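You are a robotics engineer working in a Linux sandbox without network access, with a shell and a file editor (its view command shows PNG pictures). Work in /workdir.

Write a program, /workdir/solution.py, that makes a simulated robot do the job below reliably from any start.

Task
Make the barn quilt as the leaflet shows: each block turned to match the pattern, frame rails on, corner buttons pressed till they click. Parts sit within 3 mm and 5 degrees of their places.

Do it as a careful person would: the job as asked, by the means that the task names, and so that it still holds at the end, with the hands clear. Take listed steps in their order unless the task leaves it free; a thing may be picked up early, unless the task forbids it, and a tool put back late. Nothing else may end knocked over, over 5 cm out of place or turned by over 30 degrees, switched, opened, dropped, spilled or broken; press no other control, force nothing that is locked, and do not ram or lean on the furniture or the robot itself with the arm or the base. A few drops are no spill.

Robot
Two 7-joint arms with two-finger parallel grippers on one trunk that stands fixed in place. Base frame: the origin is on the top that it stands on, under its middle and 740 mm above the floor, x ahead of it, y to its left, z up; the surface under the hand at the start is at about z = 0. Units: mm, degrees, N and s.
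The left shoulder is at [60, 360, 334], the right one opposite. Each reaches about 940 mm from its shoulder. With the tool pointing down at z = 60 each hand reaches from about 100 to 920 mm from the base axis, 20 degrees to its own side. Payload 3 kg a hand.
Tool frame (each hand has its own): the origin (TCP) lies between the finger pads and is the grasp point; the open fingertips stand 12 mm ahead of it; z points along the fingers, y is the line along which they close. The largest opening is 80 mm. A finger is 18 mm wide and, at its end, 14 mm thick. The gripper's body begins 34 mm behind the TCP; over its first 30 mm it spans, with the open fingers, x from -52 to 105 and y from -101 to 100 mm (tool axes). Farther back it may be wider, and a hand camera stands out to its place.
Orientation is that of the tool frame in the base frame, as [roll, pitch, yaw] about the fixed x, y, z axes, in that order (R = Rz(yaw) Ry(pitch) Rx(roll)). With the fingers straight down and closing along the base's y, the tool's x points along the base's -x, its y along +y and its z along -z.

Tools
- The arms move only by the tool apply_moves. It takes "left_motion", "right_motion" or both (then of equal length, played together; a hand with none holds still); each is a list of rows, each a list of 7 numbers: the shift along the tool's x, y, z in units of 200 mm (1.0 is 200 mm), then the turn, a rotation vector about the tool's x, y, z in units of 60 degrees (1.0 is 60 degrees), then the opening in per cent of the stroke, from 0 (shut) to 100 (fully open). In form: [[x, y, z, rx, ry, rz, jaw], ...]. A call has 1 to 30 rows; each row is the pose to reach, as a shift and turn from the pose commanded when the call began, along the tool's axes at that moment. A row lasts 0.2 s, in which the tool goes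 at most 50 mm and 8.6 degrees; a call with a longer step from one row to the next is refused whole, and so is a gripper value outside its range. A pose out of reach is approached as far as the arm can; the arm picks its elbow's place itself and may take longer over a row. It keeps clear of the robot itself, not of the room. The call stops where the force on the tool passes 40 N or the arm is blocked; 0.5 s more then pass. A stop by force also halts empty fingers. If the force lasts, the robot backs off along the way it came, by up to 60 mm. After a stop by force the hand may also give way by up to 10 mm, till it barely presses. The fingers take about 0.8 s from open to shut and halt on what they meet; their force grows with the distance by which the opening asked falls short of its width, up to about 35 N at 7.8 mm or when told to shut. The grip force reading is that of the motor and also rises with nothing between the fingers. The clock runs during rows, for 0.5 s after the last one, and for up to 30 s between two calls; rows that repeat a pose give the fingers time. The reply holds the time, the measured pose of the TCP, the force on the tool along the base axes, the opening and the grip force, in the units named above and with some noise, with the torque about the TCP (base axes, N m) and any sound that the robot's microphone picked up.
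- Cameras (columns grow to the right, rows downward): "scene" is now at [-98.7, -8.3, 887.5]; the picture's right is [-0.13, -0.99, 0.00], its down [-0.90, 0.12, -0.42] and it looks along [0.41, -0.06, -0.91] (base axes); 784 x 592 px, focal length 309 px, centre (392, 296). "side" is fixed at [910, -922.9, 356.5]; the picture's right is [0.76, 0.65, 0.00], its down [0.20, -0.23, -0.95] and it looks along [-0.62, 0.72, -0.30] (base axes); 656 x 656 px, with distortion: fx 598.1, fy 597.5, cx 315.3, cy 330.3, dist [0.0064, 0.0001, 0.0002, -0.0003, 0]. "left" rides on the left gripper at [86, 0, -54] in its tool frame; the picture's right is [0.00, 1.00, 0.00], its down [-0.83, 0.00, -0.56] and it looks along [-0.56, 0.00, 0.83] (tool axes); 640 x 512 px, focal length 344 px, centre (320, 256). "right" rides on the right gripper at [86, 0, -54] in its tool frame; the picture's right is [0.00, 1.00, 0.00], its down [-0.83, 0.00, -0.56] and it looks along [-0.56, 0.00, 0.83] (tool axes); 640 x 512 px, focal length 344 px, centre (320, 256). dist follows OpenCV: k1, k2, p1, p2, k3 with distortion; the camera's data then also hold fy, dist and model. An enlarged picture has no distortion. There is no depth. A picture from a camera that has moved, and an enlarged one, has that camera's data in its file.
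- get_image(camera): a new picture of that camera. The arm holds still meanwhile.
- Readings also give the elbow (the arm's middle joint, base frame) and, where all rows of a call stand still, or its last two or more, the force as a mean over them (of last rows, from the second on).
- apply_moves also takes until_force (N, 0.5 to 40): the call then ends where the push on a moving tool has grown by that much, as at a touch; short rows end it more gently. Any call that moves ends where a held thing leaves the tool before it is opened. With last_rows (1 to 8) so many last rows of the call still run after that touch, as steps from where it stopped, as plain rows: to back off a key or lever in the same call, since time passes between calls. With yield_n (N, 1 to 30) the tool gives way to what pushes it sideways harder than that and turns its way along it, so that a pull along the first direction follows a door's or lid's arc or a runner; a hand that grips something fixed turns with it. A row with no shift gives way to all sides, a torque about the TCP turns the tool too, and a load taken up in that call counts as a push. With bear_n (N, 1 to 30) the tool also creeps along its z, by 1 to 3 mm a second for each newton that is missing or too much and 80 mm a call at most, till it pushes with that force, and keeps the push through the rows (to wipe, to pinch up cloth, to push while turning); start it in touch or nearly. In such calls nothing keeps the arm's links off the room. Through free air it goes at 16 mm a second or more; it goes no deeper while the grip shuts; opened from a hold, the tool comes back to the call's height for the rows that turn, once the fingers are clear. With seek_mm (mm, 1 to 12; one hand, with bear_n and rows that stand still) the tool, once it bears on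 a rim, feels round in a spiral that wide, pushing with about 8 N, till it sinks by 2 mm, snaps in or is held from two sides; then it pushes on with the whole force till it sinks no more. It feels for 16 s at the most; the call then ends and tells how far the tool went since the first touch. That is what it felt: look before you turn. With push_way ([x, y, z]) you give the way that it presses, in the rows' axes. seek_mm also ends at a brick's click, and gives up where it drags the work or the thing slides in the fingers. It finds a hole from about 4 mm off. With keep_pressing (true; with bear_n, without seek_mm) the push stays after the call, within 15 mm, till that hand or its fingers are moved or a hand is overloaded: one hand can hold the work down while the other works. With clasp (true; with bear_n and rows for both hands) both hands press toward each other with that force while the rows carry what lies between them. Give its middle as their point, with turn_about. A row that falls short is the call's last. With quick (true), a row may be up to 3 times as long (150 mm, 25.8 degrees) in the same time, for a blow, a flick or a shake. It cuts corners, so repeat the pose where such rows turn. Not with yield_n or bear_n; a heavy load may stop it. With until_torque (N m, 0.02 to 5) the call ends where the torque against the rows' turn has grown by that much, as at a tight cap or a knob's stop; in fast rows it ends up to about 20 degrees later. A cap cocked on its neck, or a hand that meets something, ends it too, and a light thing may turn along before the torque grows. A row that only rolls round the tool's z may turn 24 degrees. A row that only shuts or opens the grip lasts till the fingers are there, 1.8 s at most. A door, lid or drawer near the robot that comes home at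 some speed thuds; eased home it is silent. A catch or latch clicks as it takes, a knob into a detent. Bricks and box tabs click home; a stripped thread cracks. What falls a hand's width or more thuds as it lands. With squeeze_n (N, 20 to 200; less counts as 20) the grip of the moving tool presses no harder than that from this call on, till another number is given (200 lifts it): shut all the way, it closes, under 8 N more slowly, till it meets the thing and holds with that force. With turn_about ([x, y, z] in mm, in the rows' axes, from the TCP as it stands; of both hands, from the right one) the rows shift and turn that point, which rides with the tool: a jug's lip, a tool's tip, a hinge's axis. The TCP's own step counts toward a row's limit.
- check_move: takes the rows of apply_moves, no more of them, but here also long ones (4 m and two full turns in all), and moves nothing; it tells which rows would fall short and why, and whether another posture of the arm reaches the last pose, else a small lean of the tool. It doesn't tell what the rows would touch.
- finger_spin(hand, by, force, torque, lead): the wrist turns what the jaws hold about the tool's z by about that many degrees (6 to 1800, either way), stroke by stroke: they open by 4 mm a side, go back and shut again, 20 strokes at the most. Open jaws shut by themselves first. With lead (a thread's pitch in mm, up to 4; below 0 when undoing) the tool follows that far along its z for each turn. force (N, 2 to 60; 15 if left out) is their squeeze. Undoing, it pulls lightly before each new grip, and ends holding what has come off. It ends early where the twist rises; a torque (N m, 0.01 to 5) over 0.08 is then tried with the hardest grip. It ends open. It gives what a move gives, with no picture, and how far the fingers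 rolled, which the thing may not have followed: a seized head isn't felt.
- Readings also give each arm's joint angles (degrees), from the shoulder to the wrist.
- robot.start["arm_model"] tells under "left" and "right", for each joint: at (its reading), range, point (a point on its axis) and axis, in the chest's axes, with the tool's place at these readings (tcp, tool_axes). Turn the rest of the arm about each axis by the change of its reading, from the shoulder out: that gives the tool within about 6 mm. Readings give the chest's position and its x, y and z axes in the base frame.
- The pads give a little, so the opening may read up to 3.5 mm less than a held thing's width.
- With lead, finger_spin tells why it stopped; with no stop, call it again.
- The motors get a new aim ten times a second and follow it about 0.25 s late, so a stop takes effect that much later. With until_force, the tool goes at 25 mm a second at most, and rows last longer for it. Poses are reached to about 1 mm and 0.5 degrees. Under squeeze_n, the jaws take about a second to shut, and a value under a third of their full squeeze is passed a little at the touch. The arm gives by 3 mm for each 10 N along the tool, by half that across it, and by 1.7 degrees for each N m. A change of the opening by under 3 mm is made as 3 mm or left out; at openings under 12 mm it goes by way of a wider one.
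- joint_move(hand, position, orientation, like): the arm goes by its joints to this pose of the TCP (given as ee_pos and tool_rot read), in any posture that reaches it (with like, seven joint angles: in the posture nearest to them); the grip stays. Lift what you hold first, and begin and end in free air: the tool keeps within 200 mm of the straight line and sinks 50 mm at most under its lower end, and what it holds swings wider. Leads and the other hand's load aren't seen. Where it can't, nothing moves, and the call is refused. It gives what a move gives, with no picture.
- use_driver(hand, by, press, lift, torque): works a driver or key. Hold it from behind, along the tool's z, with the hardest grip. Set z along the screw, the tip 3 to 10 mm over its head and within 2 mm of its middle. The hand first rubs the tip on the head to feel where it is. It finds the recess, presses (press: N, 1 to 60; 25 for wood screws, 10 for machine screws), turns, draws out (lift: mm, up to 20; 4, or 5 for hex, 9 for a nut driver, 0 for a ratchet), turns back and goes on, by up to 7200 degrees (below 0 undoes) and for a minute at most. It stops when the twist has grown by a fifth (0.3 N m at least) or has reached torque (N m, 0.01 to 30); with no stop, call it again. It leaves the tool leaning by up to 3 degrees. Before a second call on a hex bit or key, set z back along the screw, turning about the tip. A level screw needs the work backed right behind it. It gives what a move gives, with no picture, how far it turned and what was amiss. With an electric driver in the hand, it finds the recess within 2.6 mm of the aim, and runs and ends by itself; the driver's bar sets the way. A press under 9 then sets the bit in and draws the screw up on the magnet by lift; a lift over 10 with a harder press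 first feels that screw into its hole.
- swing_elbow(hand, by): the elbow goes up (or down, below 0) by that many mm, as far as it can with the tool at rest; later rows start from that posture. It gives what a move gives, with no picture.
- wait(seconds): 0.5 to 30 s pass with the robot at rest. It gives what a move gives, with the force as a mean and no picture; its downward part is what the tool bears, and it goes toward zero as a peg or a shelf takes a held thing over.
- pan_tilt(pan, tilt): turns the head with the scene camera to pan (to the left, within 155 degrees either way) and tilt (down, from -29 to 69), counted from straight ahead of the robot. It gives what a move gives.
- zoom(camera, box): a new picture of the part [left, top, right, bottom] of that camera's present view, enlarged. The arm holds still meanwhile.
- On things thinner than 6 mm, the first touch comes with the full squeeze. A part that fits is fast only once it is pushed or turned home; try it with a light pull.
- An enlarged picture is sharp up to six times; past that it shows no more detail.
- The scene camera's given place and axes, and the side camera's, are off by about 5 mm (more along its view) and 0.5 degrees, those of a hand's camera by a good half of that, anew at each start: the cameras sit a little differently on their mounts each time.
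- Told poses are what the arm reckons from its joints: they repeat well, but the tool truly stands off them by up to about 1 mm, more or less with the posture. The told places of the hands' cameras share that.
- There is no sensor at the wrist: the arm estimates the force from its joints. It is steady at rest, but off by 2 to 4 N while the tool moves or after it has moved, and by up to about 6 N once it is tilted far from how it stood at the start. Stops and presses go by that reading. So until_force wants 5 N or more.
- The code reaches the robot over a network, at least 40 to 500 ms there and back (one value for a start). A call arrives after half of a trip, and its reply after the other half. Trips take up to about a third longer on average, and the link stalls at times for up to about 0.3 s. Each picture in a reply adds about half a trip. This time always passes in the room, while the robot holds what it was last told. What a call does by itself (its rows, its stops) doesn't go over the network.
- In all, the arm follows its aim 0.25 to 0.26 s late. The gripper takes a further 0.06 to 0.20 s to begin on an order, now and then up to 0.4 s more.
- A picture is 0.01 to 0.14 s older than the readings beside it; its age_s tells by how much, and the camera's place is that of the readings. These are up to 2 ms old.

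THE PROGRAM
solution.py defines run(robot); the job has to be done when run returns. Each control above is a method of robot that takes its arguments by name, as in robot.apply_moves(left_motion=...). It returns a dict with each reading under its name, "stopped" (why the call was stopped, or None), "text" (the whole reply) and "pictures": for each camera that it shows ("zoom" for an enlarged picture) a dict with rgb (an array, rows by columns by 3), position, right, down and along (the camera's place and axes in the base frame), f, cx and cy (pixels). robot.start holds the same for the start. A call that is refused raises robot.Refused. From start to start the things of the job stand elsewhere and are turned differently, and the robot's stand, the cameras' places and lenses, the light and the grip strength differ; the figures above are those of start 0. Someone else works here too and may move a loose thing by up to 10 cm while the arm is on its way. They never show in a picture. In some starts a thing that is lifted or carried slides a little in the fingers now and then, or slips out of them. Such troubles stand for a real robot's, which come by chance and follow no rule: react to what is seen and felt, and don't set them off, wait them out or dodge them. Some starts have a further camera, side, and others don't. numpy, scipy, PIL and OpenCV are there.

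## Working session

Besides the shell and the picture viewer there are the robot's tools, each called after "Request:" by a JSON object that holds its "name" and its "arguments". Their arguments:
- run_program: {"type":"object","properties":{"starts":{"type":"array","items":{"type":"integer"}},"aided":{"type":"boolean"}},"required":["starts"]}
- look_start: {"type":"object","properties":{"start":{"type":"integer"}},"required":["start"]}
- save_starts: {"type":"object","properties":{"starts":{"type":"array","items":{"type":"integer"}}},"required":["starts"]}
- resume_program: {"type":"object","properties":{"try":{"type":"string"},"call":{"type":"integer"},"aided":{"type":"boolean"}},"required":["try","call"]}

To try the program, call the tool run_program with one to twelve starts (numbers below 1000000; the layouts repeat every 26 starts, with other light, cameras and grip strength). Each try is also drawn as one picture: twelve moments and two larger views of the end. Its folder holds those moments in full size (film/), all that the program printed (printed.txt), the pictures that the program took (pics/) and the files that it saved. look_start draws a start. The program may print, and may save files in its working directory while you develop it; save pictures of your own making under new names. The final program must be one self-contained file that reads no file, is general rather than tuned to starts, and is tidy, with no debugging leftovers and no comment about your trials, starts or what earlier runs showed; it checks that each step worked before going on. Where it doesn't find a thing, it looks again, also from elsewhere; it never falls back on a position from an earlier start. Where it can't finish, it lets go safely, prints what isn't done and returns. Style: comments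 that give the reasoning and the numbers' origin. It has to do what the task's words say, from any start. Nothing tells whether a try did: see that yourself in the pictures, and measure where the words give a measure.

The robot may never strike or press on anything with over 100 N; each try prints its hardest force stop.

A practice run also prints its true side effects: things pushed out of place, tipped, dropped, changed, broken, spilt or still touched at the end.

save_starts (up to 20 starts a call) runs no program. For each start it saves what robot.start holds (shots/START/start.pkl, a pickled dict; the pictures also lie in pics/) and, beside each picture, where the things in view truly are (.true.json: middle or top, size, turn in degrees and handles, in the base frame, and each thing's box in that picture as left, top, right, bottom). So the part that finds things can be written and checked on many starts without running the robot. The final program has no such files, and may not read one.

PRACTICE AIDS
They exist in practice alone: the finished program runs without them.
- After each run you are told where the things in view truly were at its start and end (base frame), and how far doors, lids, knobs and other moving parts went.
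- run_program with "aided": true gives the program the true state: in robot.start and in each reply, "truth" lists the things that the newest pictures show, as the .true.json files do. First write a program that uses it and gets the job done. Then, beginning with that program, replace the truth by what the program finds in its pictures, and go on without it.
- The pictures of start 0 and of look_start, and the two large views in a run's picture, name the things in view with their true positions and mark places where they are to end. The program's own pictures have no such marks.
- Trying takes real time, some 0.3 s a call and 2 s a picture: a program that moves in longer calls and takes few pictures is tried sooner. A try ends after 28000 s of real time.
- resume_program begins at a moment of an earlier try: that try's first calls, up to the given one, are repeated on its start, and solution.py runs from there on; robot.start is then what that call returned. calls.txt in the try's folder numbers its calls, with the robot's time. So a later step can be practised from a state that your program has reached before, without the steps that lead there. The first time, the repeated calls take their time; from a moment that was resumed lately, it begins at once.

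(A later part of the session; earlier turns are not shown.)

```bash
cd /workdir; cat > dev/t_131.py <<'E'
exec(open('/workdir/dev/real.py').read())
j=load_snap('027_start131',138);j.rig.reading
print([(p.kind.name[:3],np.int32(p.T[:2,3]).tolist(),int(yaw_of(p.T)),round(p.blur,1)) for p in j.map.parts])
print('clutter',j.map.room.clutter[:, :2].round().tolist())
y=j.map.loose(CENTRE);print(y,j.main,serves(j.motion('right'),j.map.board.T,j.map.board.places), j.map.board.T[:3,3])
y=y[0]
for h in ('right','left'):
    m=j.motion(h);g=j.map.ground([y])
    for aside in (False,True):
        for width,grasps in grips(y,aside):
            P=picks(m,g,y.T,width,grasps);print(h,aside,width,len(grasps),len(P))
            for c,G,o,q in sorted(P,key=lambda p:p[0])[:4]:
                print('   ',round(c,1),int(heading(y.T@G)),o,np.int32(q),bool(m.way_out(q,y.T@G,finger_points(o)[::2],g)))
    gr=list(part_grasps(y,False));poses=np.array([y.T@G for G,c in gr]);best(m,poses,finger_points(60)[::2],[(int(heading(T)),round(c,1)) for T,(G,c) in zip(poses,gr)],6)
E
python dev/t_131.py
```

```text
[('red', [349, -564], -151, np.float64(0.9)), ('red', [429, -623], 32, np.float64(1.2)), ('fra', [488, -467], 49, np.float64(1.1)), ('fra', [378, -420], 62, np.float64(1.0)), ('fra', [554, -542], 35, np.float64(1.1)), ('fra', [486, -405], 46, np.float64(1.0)), ('cor', [651, -319], 0, np.float64(1.1)), ('cor', [490, -284], 0, np.float64(1.0)), ('cor', [661, -434], 0, np.float64(1.2)), ('cor', [598, -250], 0, np.float64(1.1)), ('yel', [157, -43], 48, np.float64(1.0)), ('blu', [147, -183], -7, np.float64(1.0)), ('blu', [29, -188], 135, np.float64(1.0)), ('blu', [197, 204], 91, np.float64(1.0)), ('blu', [108, 194], 123, np.float64(1.0)), ('red', [167, 97], -39, np.float64(1.0))]
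clutter [[1038.0, -367.0], [1062.0, -367.0], [1086.0, -367.0], [1110.0, -367.0], [990.0, -343.0], [1014.0, -343.0], [1038.0, -343.0], [1062.0, -343.0], [1086.0, -343.0], [990.0, -319.0], [1014.0, -319.0], [1038.0, -319.0], [1062.0, -319.0], [78.0, -103.0], [102.0, -103.0], [78.0, -79.0], [102.0, -79.0], [270.0, 377.0], [294.0, 377.0], [270.0, 401.0], [294.0, 401.0]]
[<__main__.Part object at 0x7f2effa2ff20>] right True [ 366.79 -204.13    0.  ]
right False 49.0 96 0
right True 49.0 316 13
    9.1 48 69.0 [  58   31    6 -130   10  111   53] False
    9.4 48 69.0 [  58   32    6 -129   10  110   53] True
    10.6 48 69.0 [  58   33    6 -127   10  109   53] True
    10.6 48 69.0 [  59   27    6 -135   10  121   54] True
right True 68.29646455628166 64 2
    9.0 3 80.0 [  29   28   23 -143   34  128   63] False
    15.1 3 80.0 [  29   28   23 -143   34  127   63] False
    right (48, np.float64(10.2)) 80 -16 [  -2   46   59 -142  -42  125   93] {'room': (-16, [132, -71, 127])}
    right (48, np.float64(8.4)) 80 -19 [  -2   45   59 -144  -42  126   93] {'room': (-19, [125, -79, 127])}
    right (48, np.float64(4.8)) -80 -20 [ 130   40  -55 -141   52  118   25] {'room': (-20, [132, -71, 123])}
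    right (48, np.float64(10.2)) 80 -21 [  -2   44   59 -146  -41  128   94] {'room': (-21, [118, -87, 127]), 'loadroom': (0,)}
    right (-131, np.float64(9.2)) 80 -22 [  -3   37   58 -152  -60  144  -72] {'room': (-22, [147, -55, 95])}
    right (48, np.float64(3.0)) 80 -23 [  -2   45   58 -144  -43  127   94] {'room': (-23, [125, -79, 123])}
left False 49.0 96 0
left True 49.0 316 13
    12.6 48 69.0 [ -64   24    1 -146 -105  130  -55] False
    12.9 48 69.0 [ -63   24    2 -146 -103  129  -55] True
    14.0 48 69.0 [ -68   22    2 -147 -102  140  -60] True
    14.0 48 69.0 [ -63   24    2 -147 -102  129  -55] True
left True 68.29646455628166 64 2
    9.0 3 80.0 [ -31   34  -27 -133  -39  130  -71] False
    15.1 3 80.0 [ -31   34  -27 -134  -39  129  -71] False
    left (48, np.float64(10.2)) 80 -16 [-117   27   41 -147 -103  138  -76] {'room': (-16, [132, -71, 127])}
    left (48, np.float64(8.4)) 80 -19 [-118   27   41 -146 -104  139  -77] {'room': (-19, [125, -79, 127])}
    left (48, np.float64(4.8)) 80 -20 [-116   28   41 -147 -104  138  -75] {'room': (-20, [132, -71, 123])}
    left (48, np.float64(10.2)) -45 -20 [ -18   39  -32 -149   61  191  161] {'room': (-20, [118, -87, 128]), 'loadroom': (0,)}
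    left (-131, np.float64(9.2)) 0 -22 [ -44   23  -28 -154  -18  181   34] {'room': (-22, [147, -54, 95])}
    left (48, np.float64(3.0)) 80 -24 [-117   28   40 -146 -104  138  -76] {'room': (-24, [125, -79, 123])}
```

```bash
cd /workdir; sed -n 1,330p src/d_vision.py
```

```text
# ------------------------------------------------------------------------------------ vision

# Colour classes by log(R/G) and log(B/G) less those of the table, which takes out the cast of
# camera and light: the middle of each class and its spread.
HUES = np.array([(0, 0, 0.07), (0.19, -0.11, 0.08), (0.44, -0.45, 0.11), (0.42, -1.5, 0.22),
                 (1.45, -0.12, 0.25), (-0.26, 0.58, 0.14), (-0.31, -0.42, 0.12)], np.float32)


class Camera:
    """What has been learnt about one camera: its true mount and how it shows the table."""

    def __init__(self):
        self.mount = np.eye(4)      # the true pose in the frame of the told one
        self.calibrated = False
        self.table_hue = None

    def label(self, rgb):
        logs = np.log(rgb + 6)
        hue = np.dstack([logs[..., 0] - logs[..., 1], logs[..., 2] - logs[..., 1]])
        self.follow_table(hue[::4, ::4][rgb[::4, ::4, 1] > 60])
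        hue -= self.table_hue
        misfit = [((hue[..., 0] - a) ** 2 + (hue[..., 1] - b) ** 2) / spread ** 2 for a, b, spread in HUES]
        return np.argmin(misfit, 0).astype(np.uint8)

    def follow_table(self, hues):
        """Of the pale colours the table's is the bluest; later pictures only correct it."""
        if self.table_hue is None:
            pale = hues[np.abs(hues).max(1) < 0.42]
            bluish = pale[:, 1] - pale[:, 0]
            self.table_hue = np.median(pale[bluish >= np.percentile(bluish, 88)], 0)
        for _ in range(2):
            table = hues[np.linalg.norm(hues - self.table_hue, axis=1) < 0.08]
            if len(table) > 1500:
                self.table_hue = np.median(table, 0)


class View:
    """A picture with its camera's pose and the colour class of each pixel."""

    def __init__(self, picture, camera):
        axes = np.c_[picture["right"], picture["down"], picture["along"]]
        self.told = pose(picture["position"], Rotation.from_matrix(axes).as_matrix())
        self.camera, self.focal = camera, picture["f"]
        self.centre = np.array([picture["cx"], picture["cy"]]) - 0.5      # pixel centres at whole numbers
        self.rgb = cv2.GaussianBlur(picture["rgb"].astype(np.float32), (0, 0), 0.8)
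        self.labels = camera.label(self.rgb)

    @property
    def T(self):
        return self.told @ self.camera.mount

    def local(self, points):
        T = self.T
        return (points - T[:3, 3]) @ T[:3, :3]

    def pixels(self, local):
        return self.centre + self.focal * local[..., :2] / np.maximum(local[..., 2:], 1)

    def read(self, pixels):
        height, width = self.labels.shape
        u, v = np.rint(pixels[..., 0]).astype(int), np.rint(pixels[..., 1]).astype(int)
        inside = (u >= 0) & (u < width) & (v >= 0) & (v < height)
        return np.where(inside, self.labels[v * inside, u * inside], UNSEEN)

    def labels_at(self, points):
        return self.read(self.pixels(self.local(points)))

    def paint(self, points, label):
        """Give a class to what the convex hull of these points covers."""
        local = self.local(points)
        local = local[local[:, 2] > 10]
        if len(local) > 2:
            hull = cv2.convexHull(np.rint(np.clip(self.pixels(local), -2e4, 2e4)).astype(np.int32))
            cv2.fillConvexPoly(self.labels, hull, int(label))

    def hide(self, points):
        self.paint(points, UNSEEN)

    def sketch(self, T, pieces):
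        """The view as it would be if it showed nothing but a thing at pose T."""
        view = copy.copy(self)
        view.labels = np.full_like(self.labels, BACKGROUND)
        for corners, colour in pieces:
            view.paint(apply(T, corners), colour)
        return view

    def hide_balls(self, centres, radii):
        for centre, radius in zip(centres, radii):
            sight = centre - self.T[:3, 3]
            distance = np.linalg.norm(sight)
            if distance > 1.1 * radius:
                across = np.linalg.svd(sight[None])[2][1:]
                rim = circle(radius * distance / np.sqrt(distance ** 2 - radius ** 2), 0, sides=14)
                self.hide(centre + rim[:, :2] @ across)

    def without(self, solids):
        """This view with some more things hidden."""
        view = copy.copy(self)
        view.labels = self.labels.copy()
        for points in solids:
            view.hide(points)
        return view


def outline_points(view, T, corners):
    """Points 5 px apart along the outline of a convex solid (in its frame), and the outward normals."""
    local = view.local(apply(T, corners))
    if local[:, 2].min() < 5:
        return np.zeros((0, 3)), np.zeros((0, 2))
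    pixels = view.pixels(local)
    hull = cv2.convexHull(pixels.astype(np.float32), returnPoints=False)[:, 0]
    first, second = hull, np.roll(hull, -1)
    sides = pixels[second] - pixels[first]
    lengths = np.hypot(*sides.T)
    counts = np.clip(lengths // 5, lengths > 1.5, 60).astype(int)
    side = np.repeat(np.arange(len(hull)), counts)
    share = (np.arange(len(side)) - (np.cumsum(counts) - counts)[side] + 0.5) / counts[side]
    points = corners[first[side]] + share[:, None] * (corners[second] - corners[first])[side]
    return points, sides[side, ::-1] * [1, -1] / lengths[side, None]


def find_edges(view, pixels, normals, inner, outer, span):
    """Along each normal, the strongest step from the inner to the outer class within span pixels.
    Gives the offsets, and where a step was found and where it could have been seen."""
    offsets = np.arange(-span - 5, span + 6)
    line = (pixels[:, None] + offsets[:, None] * normals[:, None]).astype(np.float32)
    labels = view.read(line)
    rgb = cv2.remap(view.rgb, line[..., 0], line[..., 1], cv2.INTER_LINEAR)
    within = labels == np.where(inner == PALE, WOOD, inner)[:, None]
    beyond = np.where((outer == BACKGROUND)[:, None], ~within & (labels != UNSEEN), labels == outer[:, None])

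    def window(values, *shifts):
        return sum(values[:, 5 + k:6 + k + 2 * span] for k in shifts)

    fits = window(within.astype(int), -4, -3, -2) + window(beyond.astype(int), 2, 3, 4) == 6
    before, after = window(rgb, -3, -2, -1), window(rgb, 1, 2, 3)
    contrast = np.log((before + 18) / (after + 18))
    strength = fits * np.where(((inner == PALE) & (outer == WOOD))[:, None], contrast.mean(2) - 0.1, np.abs(contrast).max(2))
    rows, best = np.arange(len(line)), strength.argmax(1)
    profile = (rgb * (before - after)[rows, best][:, None]).sum(2)
    slope = profile[:, :-2] - profile[:, 2:]
    peak = best + 2 + slope[rows[:, None], best[:, None] + np.arange(2, 7)].argmax(1)
    a, b, c = (slope[rows, peak + k] for k in (-1, 0, 1))
    fraction = np.clip(0.5 * (a - c) / np.minimum(a - 2 * b + c, -1e-3), -1, 1)
    visible = (labels[:, span + 1:span + 10] != UNSEEN).all(1)
    return offsets[peak + 1] + fraction, strength[rows, best] > 0.1, visible


class Edges:
    """The edges that a view shows within span mm of those in a sketch of a thing at pose T."""

    def __init__(self, view, T, pieces, span):
        sketch = view.sketch(T, pieces)
        pieces = [piece for piece in pieces if piece[1] != UNSEEN]
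        traced = [outline_points(view, T, corners) for corners, _ in pieces]
        points, normals = (np.vstack(column) for column in zip(*traced))
        inner = np.repeat([colour for _, colour in pieces], [len(each) for each, _ in traced])
        local = view.local(apply(T, points))
        pixels = view.pixels(local)
        outer = sketch.read(pixels + 3 * normals)
        keep = (sketch.read(pixels - 1.5 * normals) == inner) & (sketch.read(pixels + 1.5 * normals) == outer)
        keep &= (outer != inner) & (outer != UNSEEN) & (outer != PALE) & (view.read(pixels) != UNSEEN)
        self.view, self.visible, self.scale = view, 0, 1.0
        self.points, self.normals, self.targets = points[:0], normals[:0], pixels[:0]
        if keep.any():
            self.scale = view.focal / np.median(local[keep, 2])
            self.span = int(np.clip(span * self.scale, 2, 40))
            offsets, found, visible = find_edges(view, pixels[keep], normals[keep], inner[keep], outer[keep], self.span)
            self.visible = max(visible.sum(), found.sum())
            self.points, self.normals = points[keep][found], normals[keep][found]
            self.targets = pixels[keep][found] + offsets[found, None] * self.normals

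    def misfit(self, T):
        """The misses in pixels, and their change with a step of the thing and of the camera."""
        local = self.view.local(apply(T, self.points))
        miss = ((self.targets - self.view.pixels(local)) * self.normals).sum(1)
        gain = np.c_[self.normals, -(self.normals * local[:, :2]).sum(1) / local[:, 2]] * self.view.focal / local[:, 2:]
        in_thing = gain @ self.view.T[:3, :3].T @ T[:3, :3]
        return miss, np.c_[in_thing, np.cross(self.points, in_thing)], -np.c_[gain, np.cross(local, gain)]


def misfits(edges, T):
    return [np.concatenate(column) for column in zip(*(each.misfit(T) for each in edges))]


def weights(miss, scale):
    """Cauchy weights; neighbouring points share their errors, so each counts as 1.5 px uncertain."""
    return 1 / (1 + (miss / scale) ** 2) / 1.5 ** 2


def doubt(shifts, turns):
    """The weights of a prior with these standard deviations in mm and degrees."""
    return np.diag(1 / np.r_[shifts, np.radians(turns)] ** 2)


class Fit:
    """The pose near a guess at which a thing's outlines lie on the edges in some views.
    share: the part of the visible outline that was found; spread: the doubt left in each axis."""

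    def __init__(self, views, guess, pieces, prior, spans=(6, 3, 1.5)):
        self.T = guess
        for span in spans:
            edges = [Edges(view, self.T, pieces, span) for view in views]
            for scale in np.maximum(0.5, span * edges[0].scale * np.array([0.5, 0.25, 0.12, 0.06])):
                miss, J, _ = misfits(edges, self.T)
                weighted = J.T * weights(miss, scale)
                normal = weighted @ J + prior
                self.T = self.T @ nudge(np.linalg.solve(normal, weighted @ miss - prior @ step_of(inverse(guess) @ self.T)))
        self.count = int((np.abs(misfits(edges, self.T)[0]) < 1.5).sum())
        self.visible = sum(each.visible for each in edges)
        self.share = self.count / max(self.visible, 12)
        self.spread = np.sqrt(np.diag(np.linalg.inv(normal)))


def calibrate(camera, views, board, area):
    """Fit the camera's mount and the level board's pose to views of it from several sides.  The
    board is within an area; if it was moved between the views, the later ones count."""
    loose, starts = doubt([8, 8, 5], [1, 1, 4]), []
    for view in views:
        rough = find_board(view, board, area)
        fit = Fit([view], rough.T if rough else board.T, board.pieces(view), loose, (14, 8, 4, 2))
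        if fit.share > 0.5:
            starts = [(other, T) for other, T in starts if gap(T, fit.T) < 15] + [(view, fit.T)]
    if len(starts) < 2:
        return False
    edges = [Edges(view, T, board.pieces(view), 1.2) for view, T in starts]
    # The arm's own error is common to all points of a view, so the pictures tell far less than
    # their many points suggest.  To match that, the mount gets a seventh of its told doubt.
    prior = np.zeros((12, 12))
    prior[:6, :6] = doubt([50, 50, 0.002], [0.002, 0.002, 20])
    prior[6:, 6:] = doubt([0.4, 0.4, 0.6], [0.04] * 3)
    first = board.T = levelled(starts[0][1])
    for scale in (20, 20, 10, 5, 3, 3):
        miss, of_board, of_camera = misfits(edges, board.T)
        J = np.c_[of_board, of_camera]
        weighted = J.T * weights(miss, scale)
        drift = np.r_[step_of(inverse(first) @ board.T), step_of(camera.mount)]
        step = np.linalg.solve(weighted @ J + prior, weighted @ miss - prior @ drift)
        board.T, camera.mount = board.T @ nudge(step[:6]), camera.mount @ nudge(step[6:])
    camera.calibrated = True
    return True


def votes(count, **worth):
    """A table of what each colour class is worth at each of count points."""
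    table = np.full((count, UNSEEN + 1), worth.pop("others", 0.0), np.float32)
    table[:, UNSEEN] = 0
    for name, value in worth.items():
        table[:, {"table": TABLE, "white": WHITE, "wood": WOOD}[name]] = value
    return table


def best_turns(view, points, table, centres, yaws):
    """For a pattern of points put level at each centre: the best mean vote and its yaw."""
    turned = (apply(turn(2, yaws), points) @ view.T[:3, :3]).astype(np.float32)
    origins = view.local(centres).astype(np.float32)
    chunks = np.array_split(origins, 1 + len(origins) * turned.size // 1500000)
    scores = np.concatenate([table[np.arange(len(points)), view.read(view.pixels(c[:, None, None] + turned))].mean(2)
                             for c in chunks])
    return scores.max(1), yaws[scores.argmax(1)]


def pattern(kind):
    """A part's top has to show its colours, and no table may show where its foot is."""
    top = votes(len(kind.top), others=-1.0)
    top[np.arange(len(top)), kind.top_colours] = 1
    foot = votes(len(kind.foot), table=-1.0, white=float(kind.patch is not None))
    foot[:, kind.colour] = 1
    return np.r_[kind.top, kind.foot], np.r_[top, foot]


def grid_over(polygon, stride):
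    """A level grid over a convex polygon's bounds, and which of its nodes lie inside."""
    low, high = polygon.min(0), polygon.max(0)
    nodes = np.dstack(np.meshgrid(np.arange(low[0], high[0], stride), np.arange(low[1], high[1], stride), [0.0]))
    inside = np.zeros(nodes.shape[:2], np.uint8)
    cv2.fillConvexPoly(inside, cv2.convexHull(np.int32((polygon - low) / stride)), 1)
    return nodes, inside > 0


def opened(mask, size):
    return cv2.morphologyEx(mask.astype(np.uint8), cv2.MORPH_OPEN, np.ones((size, size)))


LYING_LEVEL = doubt([10, 10, 0.5], [0.2, 0.2, 10])


def find_parts(view, kind, area, z=0.0):
    """The parts of a kind that lie the right way up at height z within a convex area."""
    nodes, inside = grid_over(area, 3.0)
    labels = view.labels_at(nodes + [0, 0, z + kind.height])
    seeds = cv2.dilate(opened(labels == kind.colour, 3), np.ones((3, 3))) > 0
    centres = nodes[seeds & inside & (labels != TABLE)] + [0, 0, z]
    if not len(centres):
        return []
    yaws = np.zeros(1) if kind.round else np.arange(0, kind.period, 4.0 if kind is RAIL else 9.0)
    scores, yaws = best_turns(view, *pattern(kind), centres, yaws)
    found = []
    while scores.max() > 0.5:
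        k = scores.argmax()
        guess = flat(*centres[k, :2], yaws[k], z)
        scores[(np.abs(apply(inverse(guess), centres)[:, :2]) < kind.half + 0.7 * kind.half[1]).all(1)] = 0
        fit = Fit([view], guess, kind.pieces, LYING_LEVEL, (12, 6, 2))
        if fit.share > 0.55 and fit.count > 13 and fit.spread[:2].max() < 3 and all(gap(fit.T, T) > 15 for T in found):
            found.append(flat(*fit.T[:2, 3], yaw_of(fit.T), z))
    return found


def colour_share(view, kind, T, colours):
    """The share of a part's visible top that shows these colours; NaN if little of it is in view."""
    labels = view.labels_at(apply(T, kind.top))
    seen = labels != UNSEEN
    return (labels == colours)[seen].mean() if seen.mean() > 0.3 else np.nan


def place_shares(view, board, T):
    """How well each place of a board at pose T shows the colours of its part."""
    return np.array([colour_share(view, place.kind, T @ place.on_board, place.kind.top_colours) for place in board.places])


def likeliest_quarter(view, board, T):
    """The board is square, so only its filled places tell its quarter turns apart.  Another one
    than that of T is taken if it makes at least two more places look as they should."""
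    filled = np.array([place.filled for place in board.places])
    shares = np.array([place_shares(view, board, U) for U in T @ QUARTERS])
    wrong = np.where(filled, shares < 0.35, shares > 0.35).sum(1)
    return T @ QUARTERS[np.argmin(wrong - [1.5, 0, 0, 0])]
```

```bash
cd /workdir; cat > dev/t_131b.py <<'E'
exec(open('/workdir/dev/real.py').read())
R=Run('027_start131');j=load_snap('027_start131',138);R.cams=j.rig.cameras
I=R.pics(129,137);print(I,[R.L[i][0] for i in I])
V=[R.view(i) for i in I[:7]]
ims=[]
for v in V:
    j.map.hide_fixtures(v)
w=V[0];c=w.pixels(w.local(np.array([[79,-96,10.]])))[0].astype(int)
crop=lambda im:cv2.resize(im[c[1]-110:c[1]+60,c[0]-170:c[0]+60],None,fx=3,fy=3,interpolation=cv2.INTER_NEAREST)
ims=[crop(canvas(w)),crop(canvas(w,True))]
for v in V[1:]:
    s=(v.labels_at(np.array([[79,-96,10.]]))!=UNSEEN)[0];print(s,v.rgb.shape)
ims+=[canvas(V[2]),canvas(V[2],True)]
sheet(ims,2,sc=0.8)
E
python dev/t_131b.py; ls runs/*/calls.pkl | wc -l
```

```text
[132, 133, 134, 135, 136, 137] ['get_image', 'zoom', 'zoom', 'zoom', 'zoom', 'zoom']
False (592, 784, 3)
False (592, 784, 3)
True (592, 784, 3)
False (592, 784, 3)
False (592, 784, 3)
56
```

```bash
cd /workdir; cat > dev/t_131b.py <<'E'
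exec(open('/workdir/dev/real.py').read())
R=Run('027_start131');j=load_snap('027_start131',138);R.cams=j.rig.cameras
I=R.pics(132,139);print(I,[R.L[i][0] for i in I])
V=[R.view(i) for i in I[:7]]
ims=[]
for v in V:
    j.map.hide_fixtures(v)
w=V[0];c=w.pixels(w.local(np.array([[79,-96,10.]])))[0].astype(int)
crop=lambda im:cv2.resize(im[c[1]-130:c[1]+67,c[0]-200:c[0]+61],None,fx=3,fy=3,interpolation=cv2.INTER_NEAREST)
ims=[crop(canvas(w)),crop(canvas(w,True))]
ims+=[canvas(V[3]),canvas(V[3],True)]
sheet(ims,2,sc=0.8)
for v in V[1:]:
    T=flat(78,-96,-63);fit=Fit([v],T,TRIANGLE.pieces,LYING_LEVEL,(12,6,2));print(fit.share,fit.count,fit.visible,fit.spread[:2],colour_share(v,TRIANGLE,T,TRIANGLE.top_colours),[T[:2,3] for T in find_parts(v,TRIANGLE,j.map.area_near(T[:3,3],80))], j.map.room.clearance(T[None,:3,3]))
E
python dev/t_131b.py
```

```text
[132, 133, 134, 135, 136, 137, 138] ['get_image', 'zoom', 'zoom', 'zoom', 'zoom', 'zoom', 'zoom']
0.0 0 0 [10. 10.] nan [] [10.34]
0.0 0 18 [10. 10.] 0.0 [] [10.34]
0.09615384615384616 5 52 [1.87 0.91] 0.0 [] [10.34]
0.0 0 0 [10. 10.] nan [] [10.34]
0.0 0 0 [10. 10.] nan [] [10.34]
0.14285714285714285 8 56 [1.11 0.68] 0.0 [] [10.34]
```

View /workdir/dev/a.png

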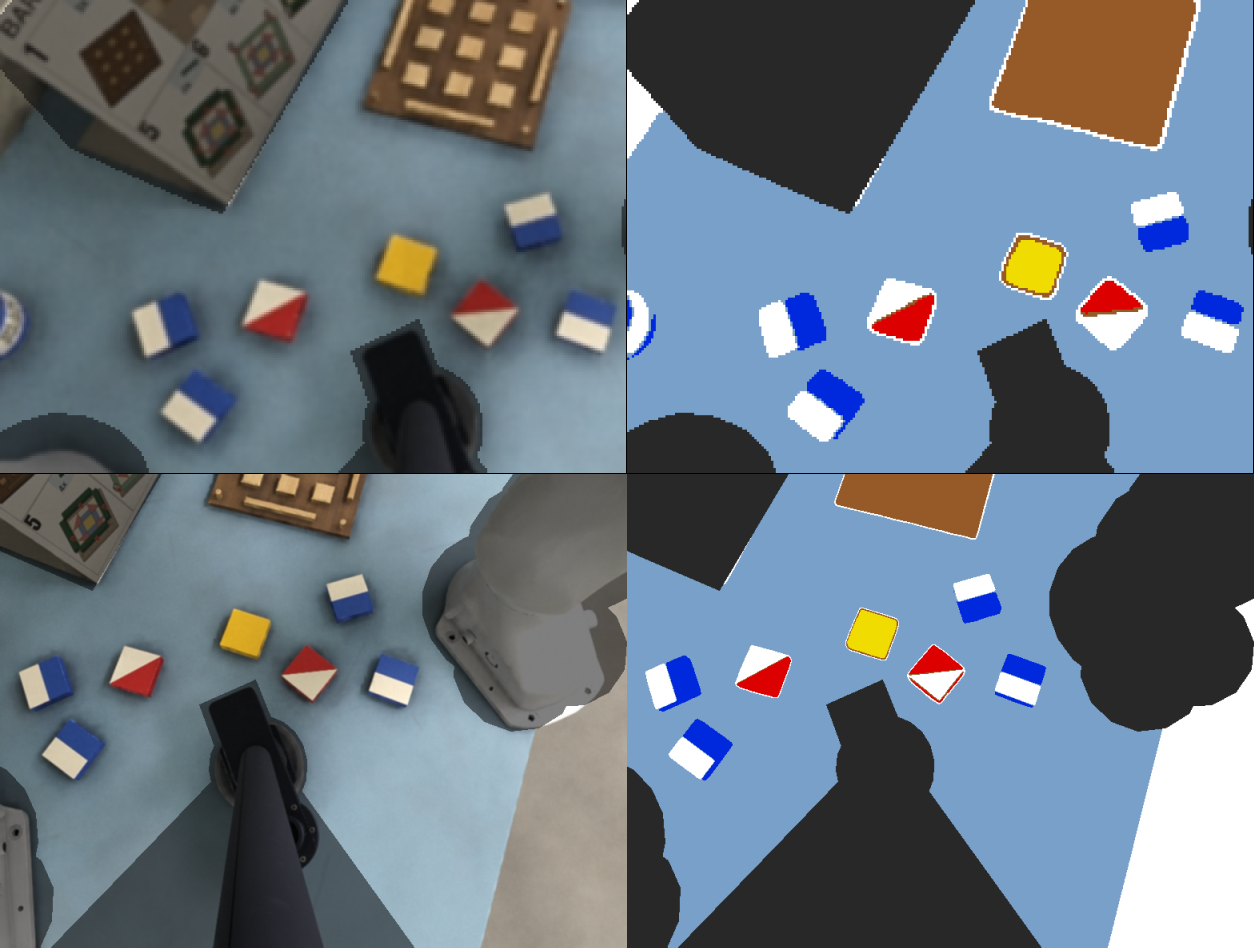

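```bash
cd /workdir; cat >> dev/t_131b.py <<'E'
ims=[]
for v in (V[3],V[6]):
    kind=TRIANGLE;area=j.map.area_near(np.array([79,-96,0]),80)
    nodes, inside = grid_over(area, 3.0)
    labels = v.labels_at(nodes + [0, 0, kind.height])
    seeds = cv2.dilate(opened(labels == kind.colour, 3), np.ones((3, 3))) > 0
    centres = nodes[seeds & inside & (labels != TABLE)]
    scores, yaws = best_turns(v, *pattern(kind), centres, np.arange(0, kind.period, 9.0))
    k=scores.argmax();print(scores[k],centres[k],yaws[k],v.focal)
    guess=flat(*centres[k,:2],yaws[k])
    for spans in ((12,),(12,6),(12,6,2),(6,2),(4,2)):
        fit=Fit([v],guess,kind.pieces,LYING_LEVEL,spans);print('  ',spans,fit.T[:3,3],yaw_of(fit.T),fit.share,fit.count,fit.visible,fit.spread[:2])
    fit=Fit([v],guess,kind.pieces,LYING_LEVEL,(12,6,2))
    im=edges_pic(v,fit.T,kind.pieces,2);c=v.pixels(v.local(np.array([[79,-96,10.]])))[0].astype(int)
    cr=lambda im:cv2.resize(im[max(c[1]-50,0):c[1]+50,max(c[0]-50,0):c[0]+50],None,fx=5,fy=5,interpolation=cv2.INTER_NEAREST)
    ims+=[cr(canvas(v)),cr(canvas(v,True)),cr(im)]
sheet(ims,3,sc=0.8)
E
python dev/t_131b.py | tail -12; sed -n 1,120p src/b_kit.py
```

```text
1.0 [ 80. -95.   0.] 117.0 883.9
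   (12,) [ 78.93 -97.1    0.  ] 117.49597928190948 0.64 32 50 [0.44 0.43]
   (12, 6) [ 78.94 -97.13   0.  ] 117.52736040769302 0.5471698113207547 29 53 [0.47 0.46]
   (12, 6, 2) [ 78.96 -97.12   0.  ] 117.52214332438342 0.5185185185185185 28 54 [0.47 0.46]
   (6, 2) [ 78.96 -97.12   0.  ] 117.51575609795913 0.5185185185185185 28 54 [0.47 0.46]
   (4, 2) [ 78.96 -97.12   0.  ] 117.51634462673793 0.5283018867924528 28 53 [0.47 0.46]
1.0 [ 80. -98.   0.] 117.0 932.6
   (12,) [ 78.9  -97.16   0.01] 117.49555204222428 0.5573770491803278 34 61 [0.41 0.39]
   (12, 6) [ 78.89 -97.17   0.  ] 117.5074315536838 0.5076923076923077 33 65 [0.42 0.4 ]
   (12, 6, 2) [ 78.91 -97.17   0.  ] 117.44805421738955 0.47058823529411764 32 68 [0.42 0.39]
   (6, 2) [ 78.91 -97.18   0.  ] 117.43138800074775 0.47692307692307695 31 65 [0.42 0.4 ]
   (4, 2) [ 78.92 -97.17   0.  ] 117.42814722965805 0.484375 31 64 [0.42 0.4 ]


# ----------------------------------------------------------------------------------- the kit

# The colour classes of pixels.  PALE wood and the BACKGROUND occur only in sketches of a model.
TABLE, WHITE, WOOD, YELLOW, RED, BLUE, GREEN, UNSEEN, PALE, BACKGROUND = range(10)
NEW = UNSEEN + 1      # is added to the class of a pixel that no known thing accounts for

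# Sizes are those of models fitted to close pictures of the kit.  Every thing has its origin in
# the middle of its underside.
BOARD_HALF, BOARD_TOP = 100.0, 12.0
STUD_HALF, STUD_TOP = 13.0, 24.0      # the ribs are as high; both end in a 2 mm chamfer
PITCH, FRAME = 50.0, 87.5             # from stud to stud; from the middle to the ribs and pins
QUILT_TOP = 32.0                      # seated blocks and rails, and the bare pins
QUARTERS = turn(2, np.arange(4) * 90.0)


class Kind:
    """A kind of part: its shape, its colours and the turns that leave it looking the same."""

    def __init__(self, name, colour, half, height, period, white_patch=None):
        self.name, self.colour, self.half, self.height = name, colour, np.array(half), height
        self.period, self.round = period, colour == WHITE
        # Rounded edges are taken as chamfers: 0.5 mm on blocks and rails, about 1 mm on buttons.
        if self.round:
            self.corners = np.r_[circle(half[0], 1.2, height - 2), circle(half[0] - 1.2, 0), circle(half[0] - 0.8, height)]
        else:
            self.corners = np.r_[box_corners(*half, 0.5, height - 0.5), box_corners(*(self.half - 0.5), 0, height)]
        self.patch, self.pieces = None, [(self.corners, colour)]      # convex pieces in the order of painting
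        if white_patch:
            self.patch = np.c_[np.array(white_patch) * self.half, np.full(len(white_patch), height)]
            self.pieces.append((self.patch, WHITE))
        self.top, self.top_colours = self._top_face()
        self.skin, self.normals = self._skin()
        self.foot = self._rim(0.0, -2.0)
        self.turns = turn(2, np.arange(0.0, 360, period))

    def nearest_turn(self, T, other):
        """Of the poses in which the part looks as it does at T, the one most like another pose."""
        spin = yaw_of(inverse(T) @ other)
        return T @ turn(2, spin if self.round else spin - wrap(spin, self.period))

    def _top_face(self):
        counts = (15, 3) if self.half[0] > 2 * self.half[1] else (6, 6)
        axes = [np.linspace(2.5 - h, h - 2.5, n) for h, n in zip(self.half, counts)]
        points = lattice(*axes, [self.height])
        if self.round:
            points = points[np.hypot(points[:, 0], points[:, 1]) < self.half[0] - 1.5]
        points = points[np.abs(self._depth_in_patch(points)) > 2]
        return points, self.colours_at(points)

    def _depth_in_patch(self, points):
        if self.patch is None:
            return np.full(len(points), -np.inf)
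        return np.array([cv2.pointPolygonTest(footprint(self.patch), tuple(p[:2]), True) for p in points])

    def colours_at(self, points):
        return np.where((self._depth_in_patch(points) > 0) & (points[:, 2] == self.height), WHITE, self.colour)

    def _skin(self):
        """Points about 10 mm apart on all faces, out to the edges, and outward normals as long as
        a quarter of their share of area."""
        half, points, normals = np.r_[self.half, self.height / 2], [], []
        spread = [np.linspace(0.6 / h - 1, 1 - 0.6 / h, 2 * max(int(h // 10) + 1, 2)) for h in half]
        for axis, side in itertools.product(range(3), (-1, 1)):
            face = lattice(*spread[:axis], [side], *spread[axis + 1:])
            outward = np.tile(side * np.eye(3)[axis], (len(face), 1))
            if self.round:      # the square is drawn in to a circle
                face[:, :2] *= (np.abs(face[:, :2]).max(1) / np.hypot(face[:, 0], face[:, 1]))[:, None]
                outward = outward if axis == 2 else face * [1, 1, 0]
            points.append((face + [0, 0, 1]) * half)
            normals.append(outward * half.prod() / half[axis] / len(face))
        return np.vstack(points), np.vstack(normals)

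    def _rim(self, z, grow):
        if self.round:
            return circle(self.half[0] + grow, z, sides=12)
        points = lattice(np.linspace(-1, 1, 7), np.linspace(-1, 1, 5), [0])
        points = points[np.abs(points).max(1) == 1]
        return points * [*(self.half + grow), 0] + [0, 0, z]


CENTRE = Kind("yellow block", YELLOW, (24.5, 24.5), 20.0, 90)
STRIPED = Kind("blue striped block", BLUE, (24.5, 24.5), 20.0, 360, [(0, -1), (1, -1), (1, 1), (0, 1)])
TRIANGLE = Kind("red triangle block", RED, (24.5, 24.5), 20.0, 360, [(1, -1), (1, 1), (-1, 1)])
RAIL = Kind("frame rail", GREEN, (74.5, 12.0), 20.0, 180)
BUTTON = Kind("corner button", WHITE, (12.1, 12.1), 31.0, 30)
STEPS = (CENTRE, STRIPED, TRIANGLE, RAIL, BUTTON)     # the leaflet's steps 2 to 6

# The places on the board.  The leaflet's view from above has the blue halves and the red
# corners toward the yellow block, so every white patch (+x, +y of its part) points outward.
PLACES = {CENTRE: [shift(0, 0, BOARD_TOP)],
          STRIPED: list(QUARTERS @ shift(PITCH, 0, BOARD_TOP)),
          TRIANGLE: list(QUARTERS @ shift(PITCH, PITCH, BOARD_TOP)),
          RAIL: list(QUARTERS @ shift(0, FRAME, BOARD_TOP)),
          BUTTON: list(QUARTERS @ shift(FRAME, FRAME, BOARD_TOP))}


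def chamfered(half_x, half_y):
    return np.r_[box_corners(half_x, half_y, STUD_TOP - 2), box_corners(half_x - 2, half_y - 2, STUD_TOP)]


# What stands on the bare board at each kind of place: its pale head, in the frame of the part.
PEGS = {CENTRE: chamfered(STUD_HALF, STUD_HALF), STRIPED: chamfered(STUD_HALF, STUD_HALF),
        TRIANGLE: chamfered(STUD_HALF, STUD_HALF), RAIL: chamfered(50, 4),
        BUTTON: np.r_[circle(3.5, QUILT_TOP - 1, sides=10), circle(2.6, QUILT_TOP, sides=10)]}
PEGS = {kind: corners - [0, 0, BOARD_TOP] for kind, corners in PEGS.items()}
SLAB = box_corners(BOARD_HALF, BOARD_HALF, 0, BOARD_TOP)
BOARD_FACE = lattice(*[np.linspace(-94, 94, 9)] * 2, [BOARD_TOP])
BOARD_RIM = BOARD_FACE[np.abs(BOARD_FACE).max(1) == 94]
BOARD_EDGE = BOARD_RIM * [BOARD_HALF / 94, BOARD_HALF / 94, 1]


class Part:
    """A loose part; blur is the size in mm of a pixel of the picture that it was measured in."""

    def __init__(self, kind, T, blur=0.0):
        self.kind, self.T, self.blur = kind, T, blur

    def corners(self):
```

View /workdir/dev/a.png

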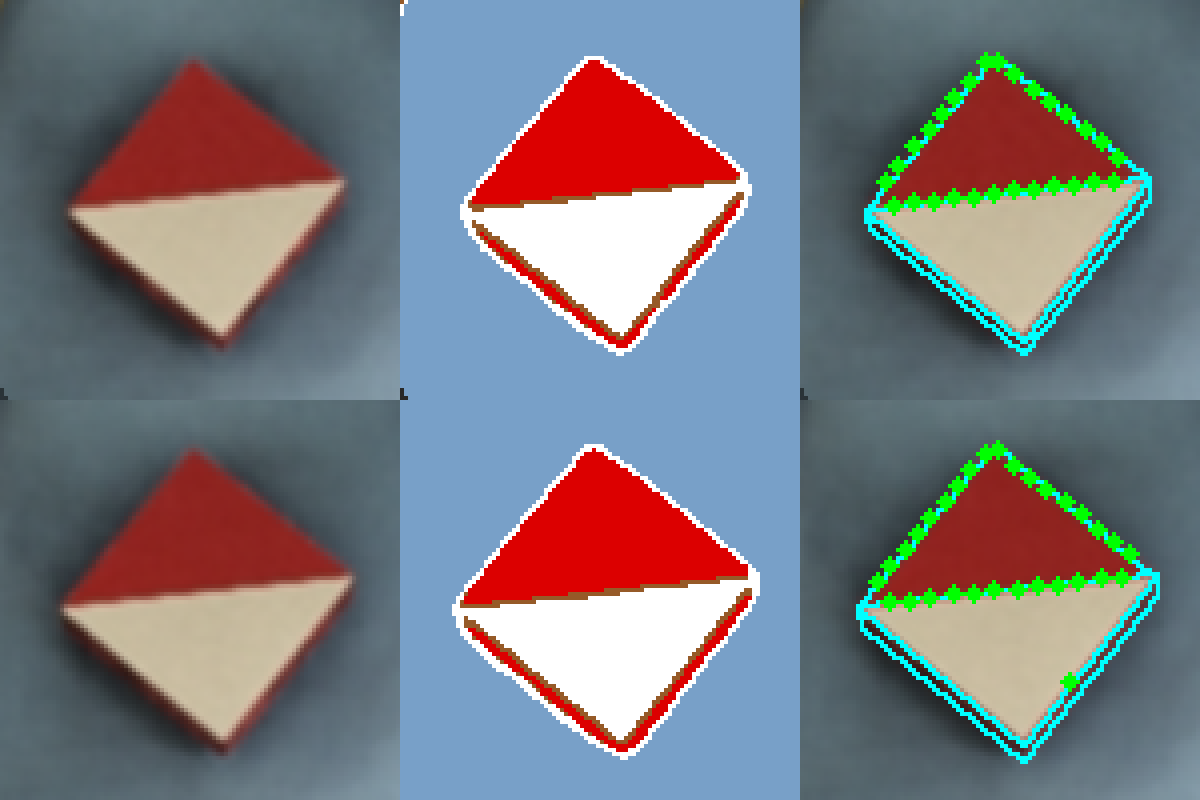

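```bash
cd /workdir; cp -r src dev/src_v8_before; grep -n "surface" src/*.py; grep -n "\.share\|\.visible" src/*.py | cut -c1-170; sed -n 330,440p src/d_vision.py; ls runs/*/calls.pkl | sed 's/runs.//;s/.calls.pkl//' | tr '\n' ' '; cat dev/sub.py; cat dev/sim.py
```

```text
src/e_room.py:75:        """With the kit hidden in the view: what covers the table both at its surface and 50 mm
src/h_map.py:15:        self.surface = np.full(self.inside.shape, UNSEEN)
src/h_map.py:90:        self.surface = np.where(near & (labels != UNSEEN), labels, self.surface)
src/h_map.py:119:        bare = np.uint8(self.inside & (self.surface == TABLE))
src/h_map.py:161:        blind = self.inside & (self.surface == UNSEEN) & (self.room.clearance(self.nodes + [0, 0, 15]) > 0)
src/h_map.py:167:        self.surface[(np.linalg.norm(self.nodes - spot, axis=-1) < 60) & (self.surface == UNSEEN)] = WOOD
src/d_vision.py:165:        self.view, self.visible, self.scale = view, 0, 1.0
src/d_vision.py:171:            self.visible = max(visible.sum(), found.sum())
src/d_vision.py:212:        self.visible = sum(each.visible for each in edges)
src/d_vision.py:213:        self.share = self.count / max(self.visible, 12)
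src/d_vision.py:224:        if fit.share > 0.5:
src/d_vision.py:306:        if fit.share > 0.55 and fit.count > 13 and fit.spread[:2].max() < 3 and all(gap(fit.T, T) > 15 for T in found):
src/d_vision.py:352:    return fit if scores[k] > max(0.15, 0.45 * in_view) and fit.share > 0.35 else None
src/d_vision.py:415:    fit = max(fits, key=lambda fit: fit.share + 0.1 * (lean_of(fit.T) < 30))
src/d_vision.py:417:    print("worth", bred, fitted, [(round(fit.share, 2), round(lean_of(fit.T))) for fit in fits])  # DEBUG
src/d_vision.py:418:    if bred < 0.25 or fit.share < 0.35:
src/h_map.py:46:        best = max(filter(None, fits), key=lambda fit: fit.count * fit.share, default=None)
src/h_map.py:72:        if fits[0].share < 0.75 or gone:
src/h_map.py:75:        fit = max((fit for fit in fits if fit and fit.share > 0.5 and fit.count > 20 and not bared(fit.T)),
src/h_map.py:76:                  key=lambda fit: fit.share + 0.1 * (fit is fits[0]), default=None)
src/i_job.py:306:        print("held counts", fit.count, slid.count, fit.visible, step_of(inverse(fit.T) @ slid.T) * [1, 1, 1, 57, 57, 57])  # DEBUG
src/i_job.py:309:        if fit.share > 0.3:      # else it has no outline against its background, and touch must tell
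src/i_job.py:388:            print("miss", miss, "grasp", plan.grasp[:3, 3], fit and (fit.share, fit.T[:3, 3], yaw_of(fit.T)))  # DEBUG


def find_board(view, board, area):
    """The fit of the board within a convex area, or None."""
    around = apply(QUARTERS, lattice([BOARD_HALF + 12], np.linspace(-90, 90, 7), [0])).reshape(-1, 3)
    filled = [place for place in board.places if place.filled]
    points = [BOARD_FACE, around]
    tables = [votes(len(BOARD_FACE), others=1.0 if filled else -1.0, wood=1.0, table=-1.0), votes(len(around), wood=-1.0, table=1.0)]
    for place in filled:
        some = slice(0, len(place.kind.top), 4)
        points.append(apply(place.on_board, place.kind.top[some]))
        tables.append(pattern(place.kind)[1][some])
    nodes, inside = grid_over(area, 7.0)
    covered = ~np.isin(view.labels_at(nodes + [0, 0, BOARD_TOP]), (TABLE, UNSEEN))
    centres = nodes[inside & (cv2.blur(np.float32(covered), (15, 15)) > 0.6)]
    if not len(centres):
        return None
    scores, yaws = best_turns(view, np.vstack(points), np.vstack(tables), centres, yaw_of(board.T) + np.arange(-45, 45, 5.0))
    k = scores.argmax()
    guess = likeliest_quarter(view, board, flat(*centres[k, :2], yaws[k]))
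    in_view = (view.labels_at(apply(guess, np.vstack(points))) != UNSEEN).mean()
    fit = Fit([view], guess, board.pieces(view), doubt([10, 10, 2], [0.3, 0.3, 5]), (10, 6, 3, 1.5))
    return fit if scores[k] > max(0.15, 0.45 * in_view) and fit.share > 0.35 else None


STRAY_SIGHT = 240.0      # a part that fell is looked at from this far


def with_news(view, kind, known):
    """A copy of a view in which NEW is added to the class of each pixel that has a colour of this
    kind of part where none of the known parts accounts for it."""
    marked = view.without([])
    for colour in {kind.colour, *kind.top_colours}:
        rest = view.without([part.corners() for part in known if part.kind.colour == colour] +
                            [apply(part.T, part.kind.patch) for part in known if colour == WHITE and part.kind.patch is not None])
        marked.labels[opened(rest.labels == colour, 4) > 0] += NEW
    return marked


def find_stray(views, kind, area, ground):
    """The pose of a part that may lie any way on the ground, from views marked by with_news; or
    None.  A crowd of poses is bred to cover the new pixels, and the best is fitted to the edges."""
    nodes, inside = grid_over(area, 5.0)
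    nodes = (nodes[inside][:, None] + lattice([0], [0], (8, 18, 28, 38, 48))).reshape(-1, 3)
    labels = np.array([view.labels_at(nodes) for view in views])
    support = (labels >= NEW).sum(0) - 2 * (labels == TABLE).sum(0) - 9 * (ground.over(nodes) < 0)
    if support.max() < 1:
        return None
    colours, rows = kind.colours_at(kind.skin), np.arange(len(kind.skin))
    table = np.full((len(rows), 2 * NEW), -1.0)
    table[:, UNSEEN], table[rows, colours], table[rows, colours + NEW] = 0, 0.2, 1
    middle = shift(z=kind.height / 2)

    def worth(poses):
        """About 1 for a part whose top shows as it should; less if it floats or is sunk in something."""
        points, normals = apply(poses, kind.skin), kind.normals @ np.swapaxes(poses[:, :3, :3], 1, 2)
        total = np.zeros(len(poses))
        for view in views:
            sight = view.T[:3, 3] - points
            distance = np.linalg.norm(sight, axis=2, keepdims=True)
            shown = np.maximum((normals * sight / distance ** 3).sum(2), 0) * STRAY_SIGHT ** 2
            shown *= (ground.over(points + 5 * sight / distance) > 0) & (ground.over(points + 15 * sight / distance) > 0)
            total += (shown * table[rows, view.labels_at(points)]).sum(1)
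        height = ground.over(apply(poses @ middle, 0.85 * apply(inverse(middle), kind.skin)))
        return total / len(views) / kind.half.prod() - np.clip(-height, 0, 4).mean(1) / 2 - np.maximum(height.min(1) - 4, 0) / 30

    count = 2400
    crowd = turn(2, RANDOM.uniform(0, 360, count)) @ turn(1, RANDOM.choice((0, 0, 15, 30, 90, 90, 180), count))
    crowd = crowd @ turn(2, 90 * RANDOM.integers(4, size=count))
    crowd[:, :3, 3] = RANDOM.choice(nodes[support == support.max()], count)
    crowd = crowd @ inverse(middle)
    levers = np.array([kind.half[1], kind.half[0], kind.half[0]])
    for size in np.geomspace(8, 0.7, 16):      # mm; the turns move the ends by as much
        best = crowd[np.argsort(-worth(crowd))[:int(12 * size)]]
        steps = np.tile(np.eye(4), (700, 1, 1))
        steps[:, :3, 3] = RANDOM.normal(0, 0.6 * size, (700, 3))
        steps[:, :3, :3] = Rotation.from_rotvec(RANDOM.normal(0, size, (700, 3)) / levers).as_matrix()
        crowd = np.r_[best, RANDOM.choice(best, 700) @ middle @ steps @ inverse(middle)]
    plain = [view.without([]) for view in views]
    for view in plain:
        view.labels %= NEW
    # A rail is nearly as high as it is wide, so only its edges tell how it is rolled.
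    roll = np.degrees(np.arctan2(best[0, 2, 1], best[0, 2, 2]))
    starts = best[0] @ middle @ turn(0, [-roll, 90 - roll, 0] if kind is RAIL else [0]) @ inverse(middle)
    fits = [Fit(plain, T, kind.pieces, doubt([3, 3, 3], [6, 6, 6]), (5, 3, 1.5, 1)) for T in starts]
    fit = max(fits, key=lambda fit: fit.share + 0.1 * (lean_of(fit.T) < 30))
    bred, fitted = worth(np.array([best[0], fit.T]))
    print("worth", bred, fitted, [(round(fit.share, 2), round(lean_of(fit.T))) for fit in fits])  # DEBUG
    if bred < 0.25 or fit.share < 0.35:
        return None
    return right_way_up(plain, kind, fit.T if fitted > 0.75 * bred else best[0])      # hidden edges mislead a fit


def right_way_up(views, kind, T):
    """A part without a pattern has the same outline upside down; its socket, a dark spot in the
    middle of the underside, tells which it is.  With neither face in view the top is taken to be up."""
    if kind.patch is not None:
        return T
    flipped = T @ shift(z=kind.height) @ turn(0, 180)
    facing, k, view = max(((U[:3, 2] @ sight / np.linalg.norm(sight), k, view) for k, U in enumerate((T, flipped))
                           for view in views for sight in [view.T[:3, 3] - U[:3, 3]]), key=lambda option: option[0])
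    shown, other = (T, flipped) if k == 0 else (flipped, T)
    points = np.r_[circle(1.5, kind.height, sides=6), lattice((-2, 0, 2), np.array([-1, 1]) * (kind.half[1] - 4), [kind.height])]
    pixels = np.float32(view.pixels(view.local(apply(shown, points))))
    light = cv2.remap(view.rgb, pixels[None, :, 0], pixels[None, :, 1], cv2.INTER_LINEAR)[0].sum(1)
    print("socket", facing, np.median(light[:6]) / max(np.median(light[6:]), 1), lean_of(shown))  # DEBUG
    return other if facing > 0.3 and np.median(light[:6]) < 0.8 * np.median(light[6:]) else shown
009_start0 009_start4 010_start0 010_start2 010_start4 010_start9 011_start0 012_start26 012_start27 012_start28 012_start29 012_start31 012_start33 012_start34 012_start43 013_start0 013_start1 013_start5 013_start8 014_start26 014_start27 014_start28 014_start29 014_start32 014_start36 014_start39 014_start40 015_start32 015_start37 015_start38 015_start39 015_start41 015_start42 015_start44 015_start45 016_start29 016_start33 016_start43 016_start44 016_start46 016_start47 016_start48 016_start49 017_start43 017_start50 017_start51 017_start58 017_start62 017_start70 017_start74 022_start108 022_start113 022_start114 023_start108 024_start108 027_start131 def sub(f,a,b):
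    f='/workdir/src/'+f;s=open(f).read();assert s.count(a)==1,(f,s.count(a),a);open(f,'w').write(s.replace(a,b))
import os;os.environ['OMP_NUM_THREADS']=os.environ['OPENBLAS_NUM_THREADS']='1'
exec(open('/workdir/dev/load.py').read());exec(open('/workdir/dev/world.py').read());exec(open('/workdir/dev/diag.py').read());exec(open('/workdir/dev/fake.py').read())
import io,contextlib,traceback,copy
cv2.setNumThreads(1)
if os.path.exists('/workdir/dev/troubles.py'): exec(open('/workdir/dev/troubles.py').read())
_step=Job.step
def snap(i,n): return pickle.load(open(f'/workdir/dev/sim/{i}_{n}.pkl','rb'))
def one(i,seed=0,trouble=None):
    f=Fake(i,seed,trouble);out=io.StringIO();t0=time.time();n=[0]
    f.start=dict(f.start,pictures={'scene':f.start['pictures']['scene']})
    for x in glob.glob(f'/workdir/dev/sim/{i}_*.pkl'): os.remove(x)
    def step(job,*a):
        n[0]+=1;print('STEP',n[0]);last,f.last=f.last,None;pickle.dump((job,a),open(f'/workdir/dev/sim/{i}_{n[0]}.pkl','wb'));f.last=last
        if n[0]>60: raise RuntimeError('too many steps')
        return _step(job,*a)
    Job.step=step
    with contextlib.redirect_stdout(out):
        try: run(f)
        except Exception: traceback.print_exc(file=out);cv2.imwrite(f'/workdir/dev/sim/{i}.png',f.last[:,:,::-1]) if f.last is not None else 0
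    Job.step=_step
    open(f'/workdir/dev/sim/{i}.txt','w').write(out.getvalue());L=out.getvalue().splitlines();notes=[];k=0
    for l in L:
        if l.startswith('STEP'): k=l[5:]
        elif re.match(r'\d+ s: ',l) and 'is in place' not in l and 'finished' not in l:
            m=l.split(': ',1)[1];a=re.match(r'the (\w)\w+ hand has set a (\w)',m)
            m=a[1].upper()+a[2] if a else 'SLIDE' if 'is slid' in m else f'#{k} '+m.replace('the ','')[:34]
            if not notes or a or notes[-1].split(' ',1)[-1]!=m.split(' ',1)[-1]: notes.append(m)
    print(i,'OK' if not f.board.open_places() and 'Traceback' not in out.getvalue() else f'FAIL{17-len(f.board.open_places())}',f't={f.t:.0f} cpu={time.time()-t0:.0f} e={max([x for x in f.log if not isinstance(x,str)],default=0)}',f.minclear if f.minclear[0]<-4 else '',[x for x in f.log if isinstance(x,str)][:4] or '',', '.join(notes[:14]),L[-1][:80] if 'Traceback' in out.getvalue() and 'Setback' not in L[-1] else '',flush=True)
if __name__=='__main__':
    os.makedirs('/workdir/dev/sim',exist_ok=True)
    for i in sys.argv[1:]: one(int(i),int(os.environ.get('SEED',0)),Trouble(int(i)+100*int(os.environ.get('SEED',0))) if os.environ.get('TROUBLE') else None)
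```

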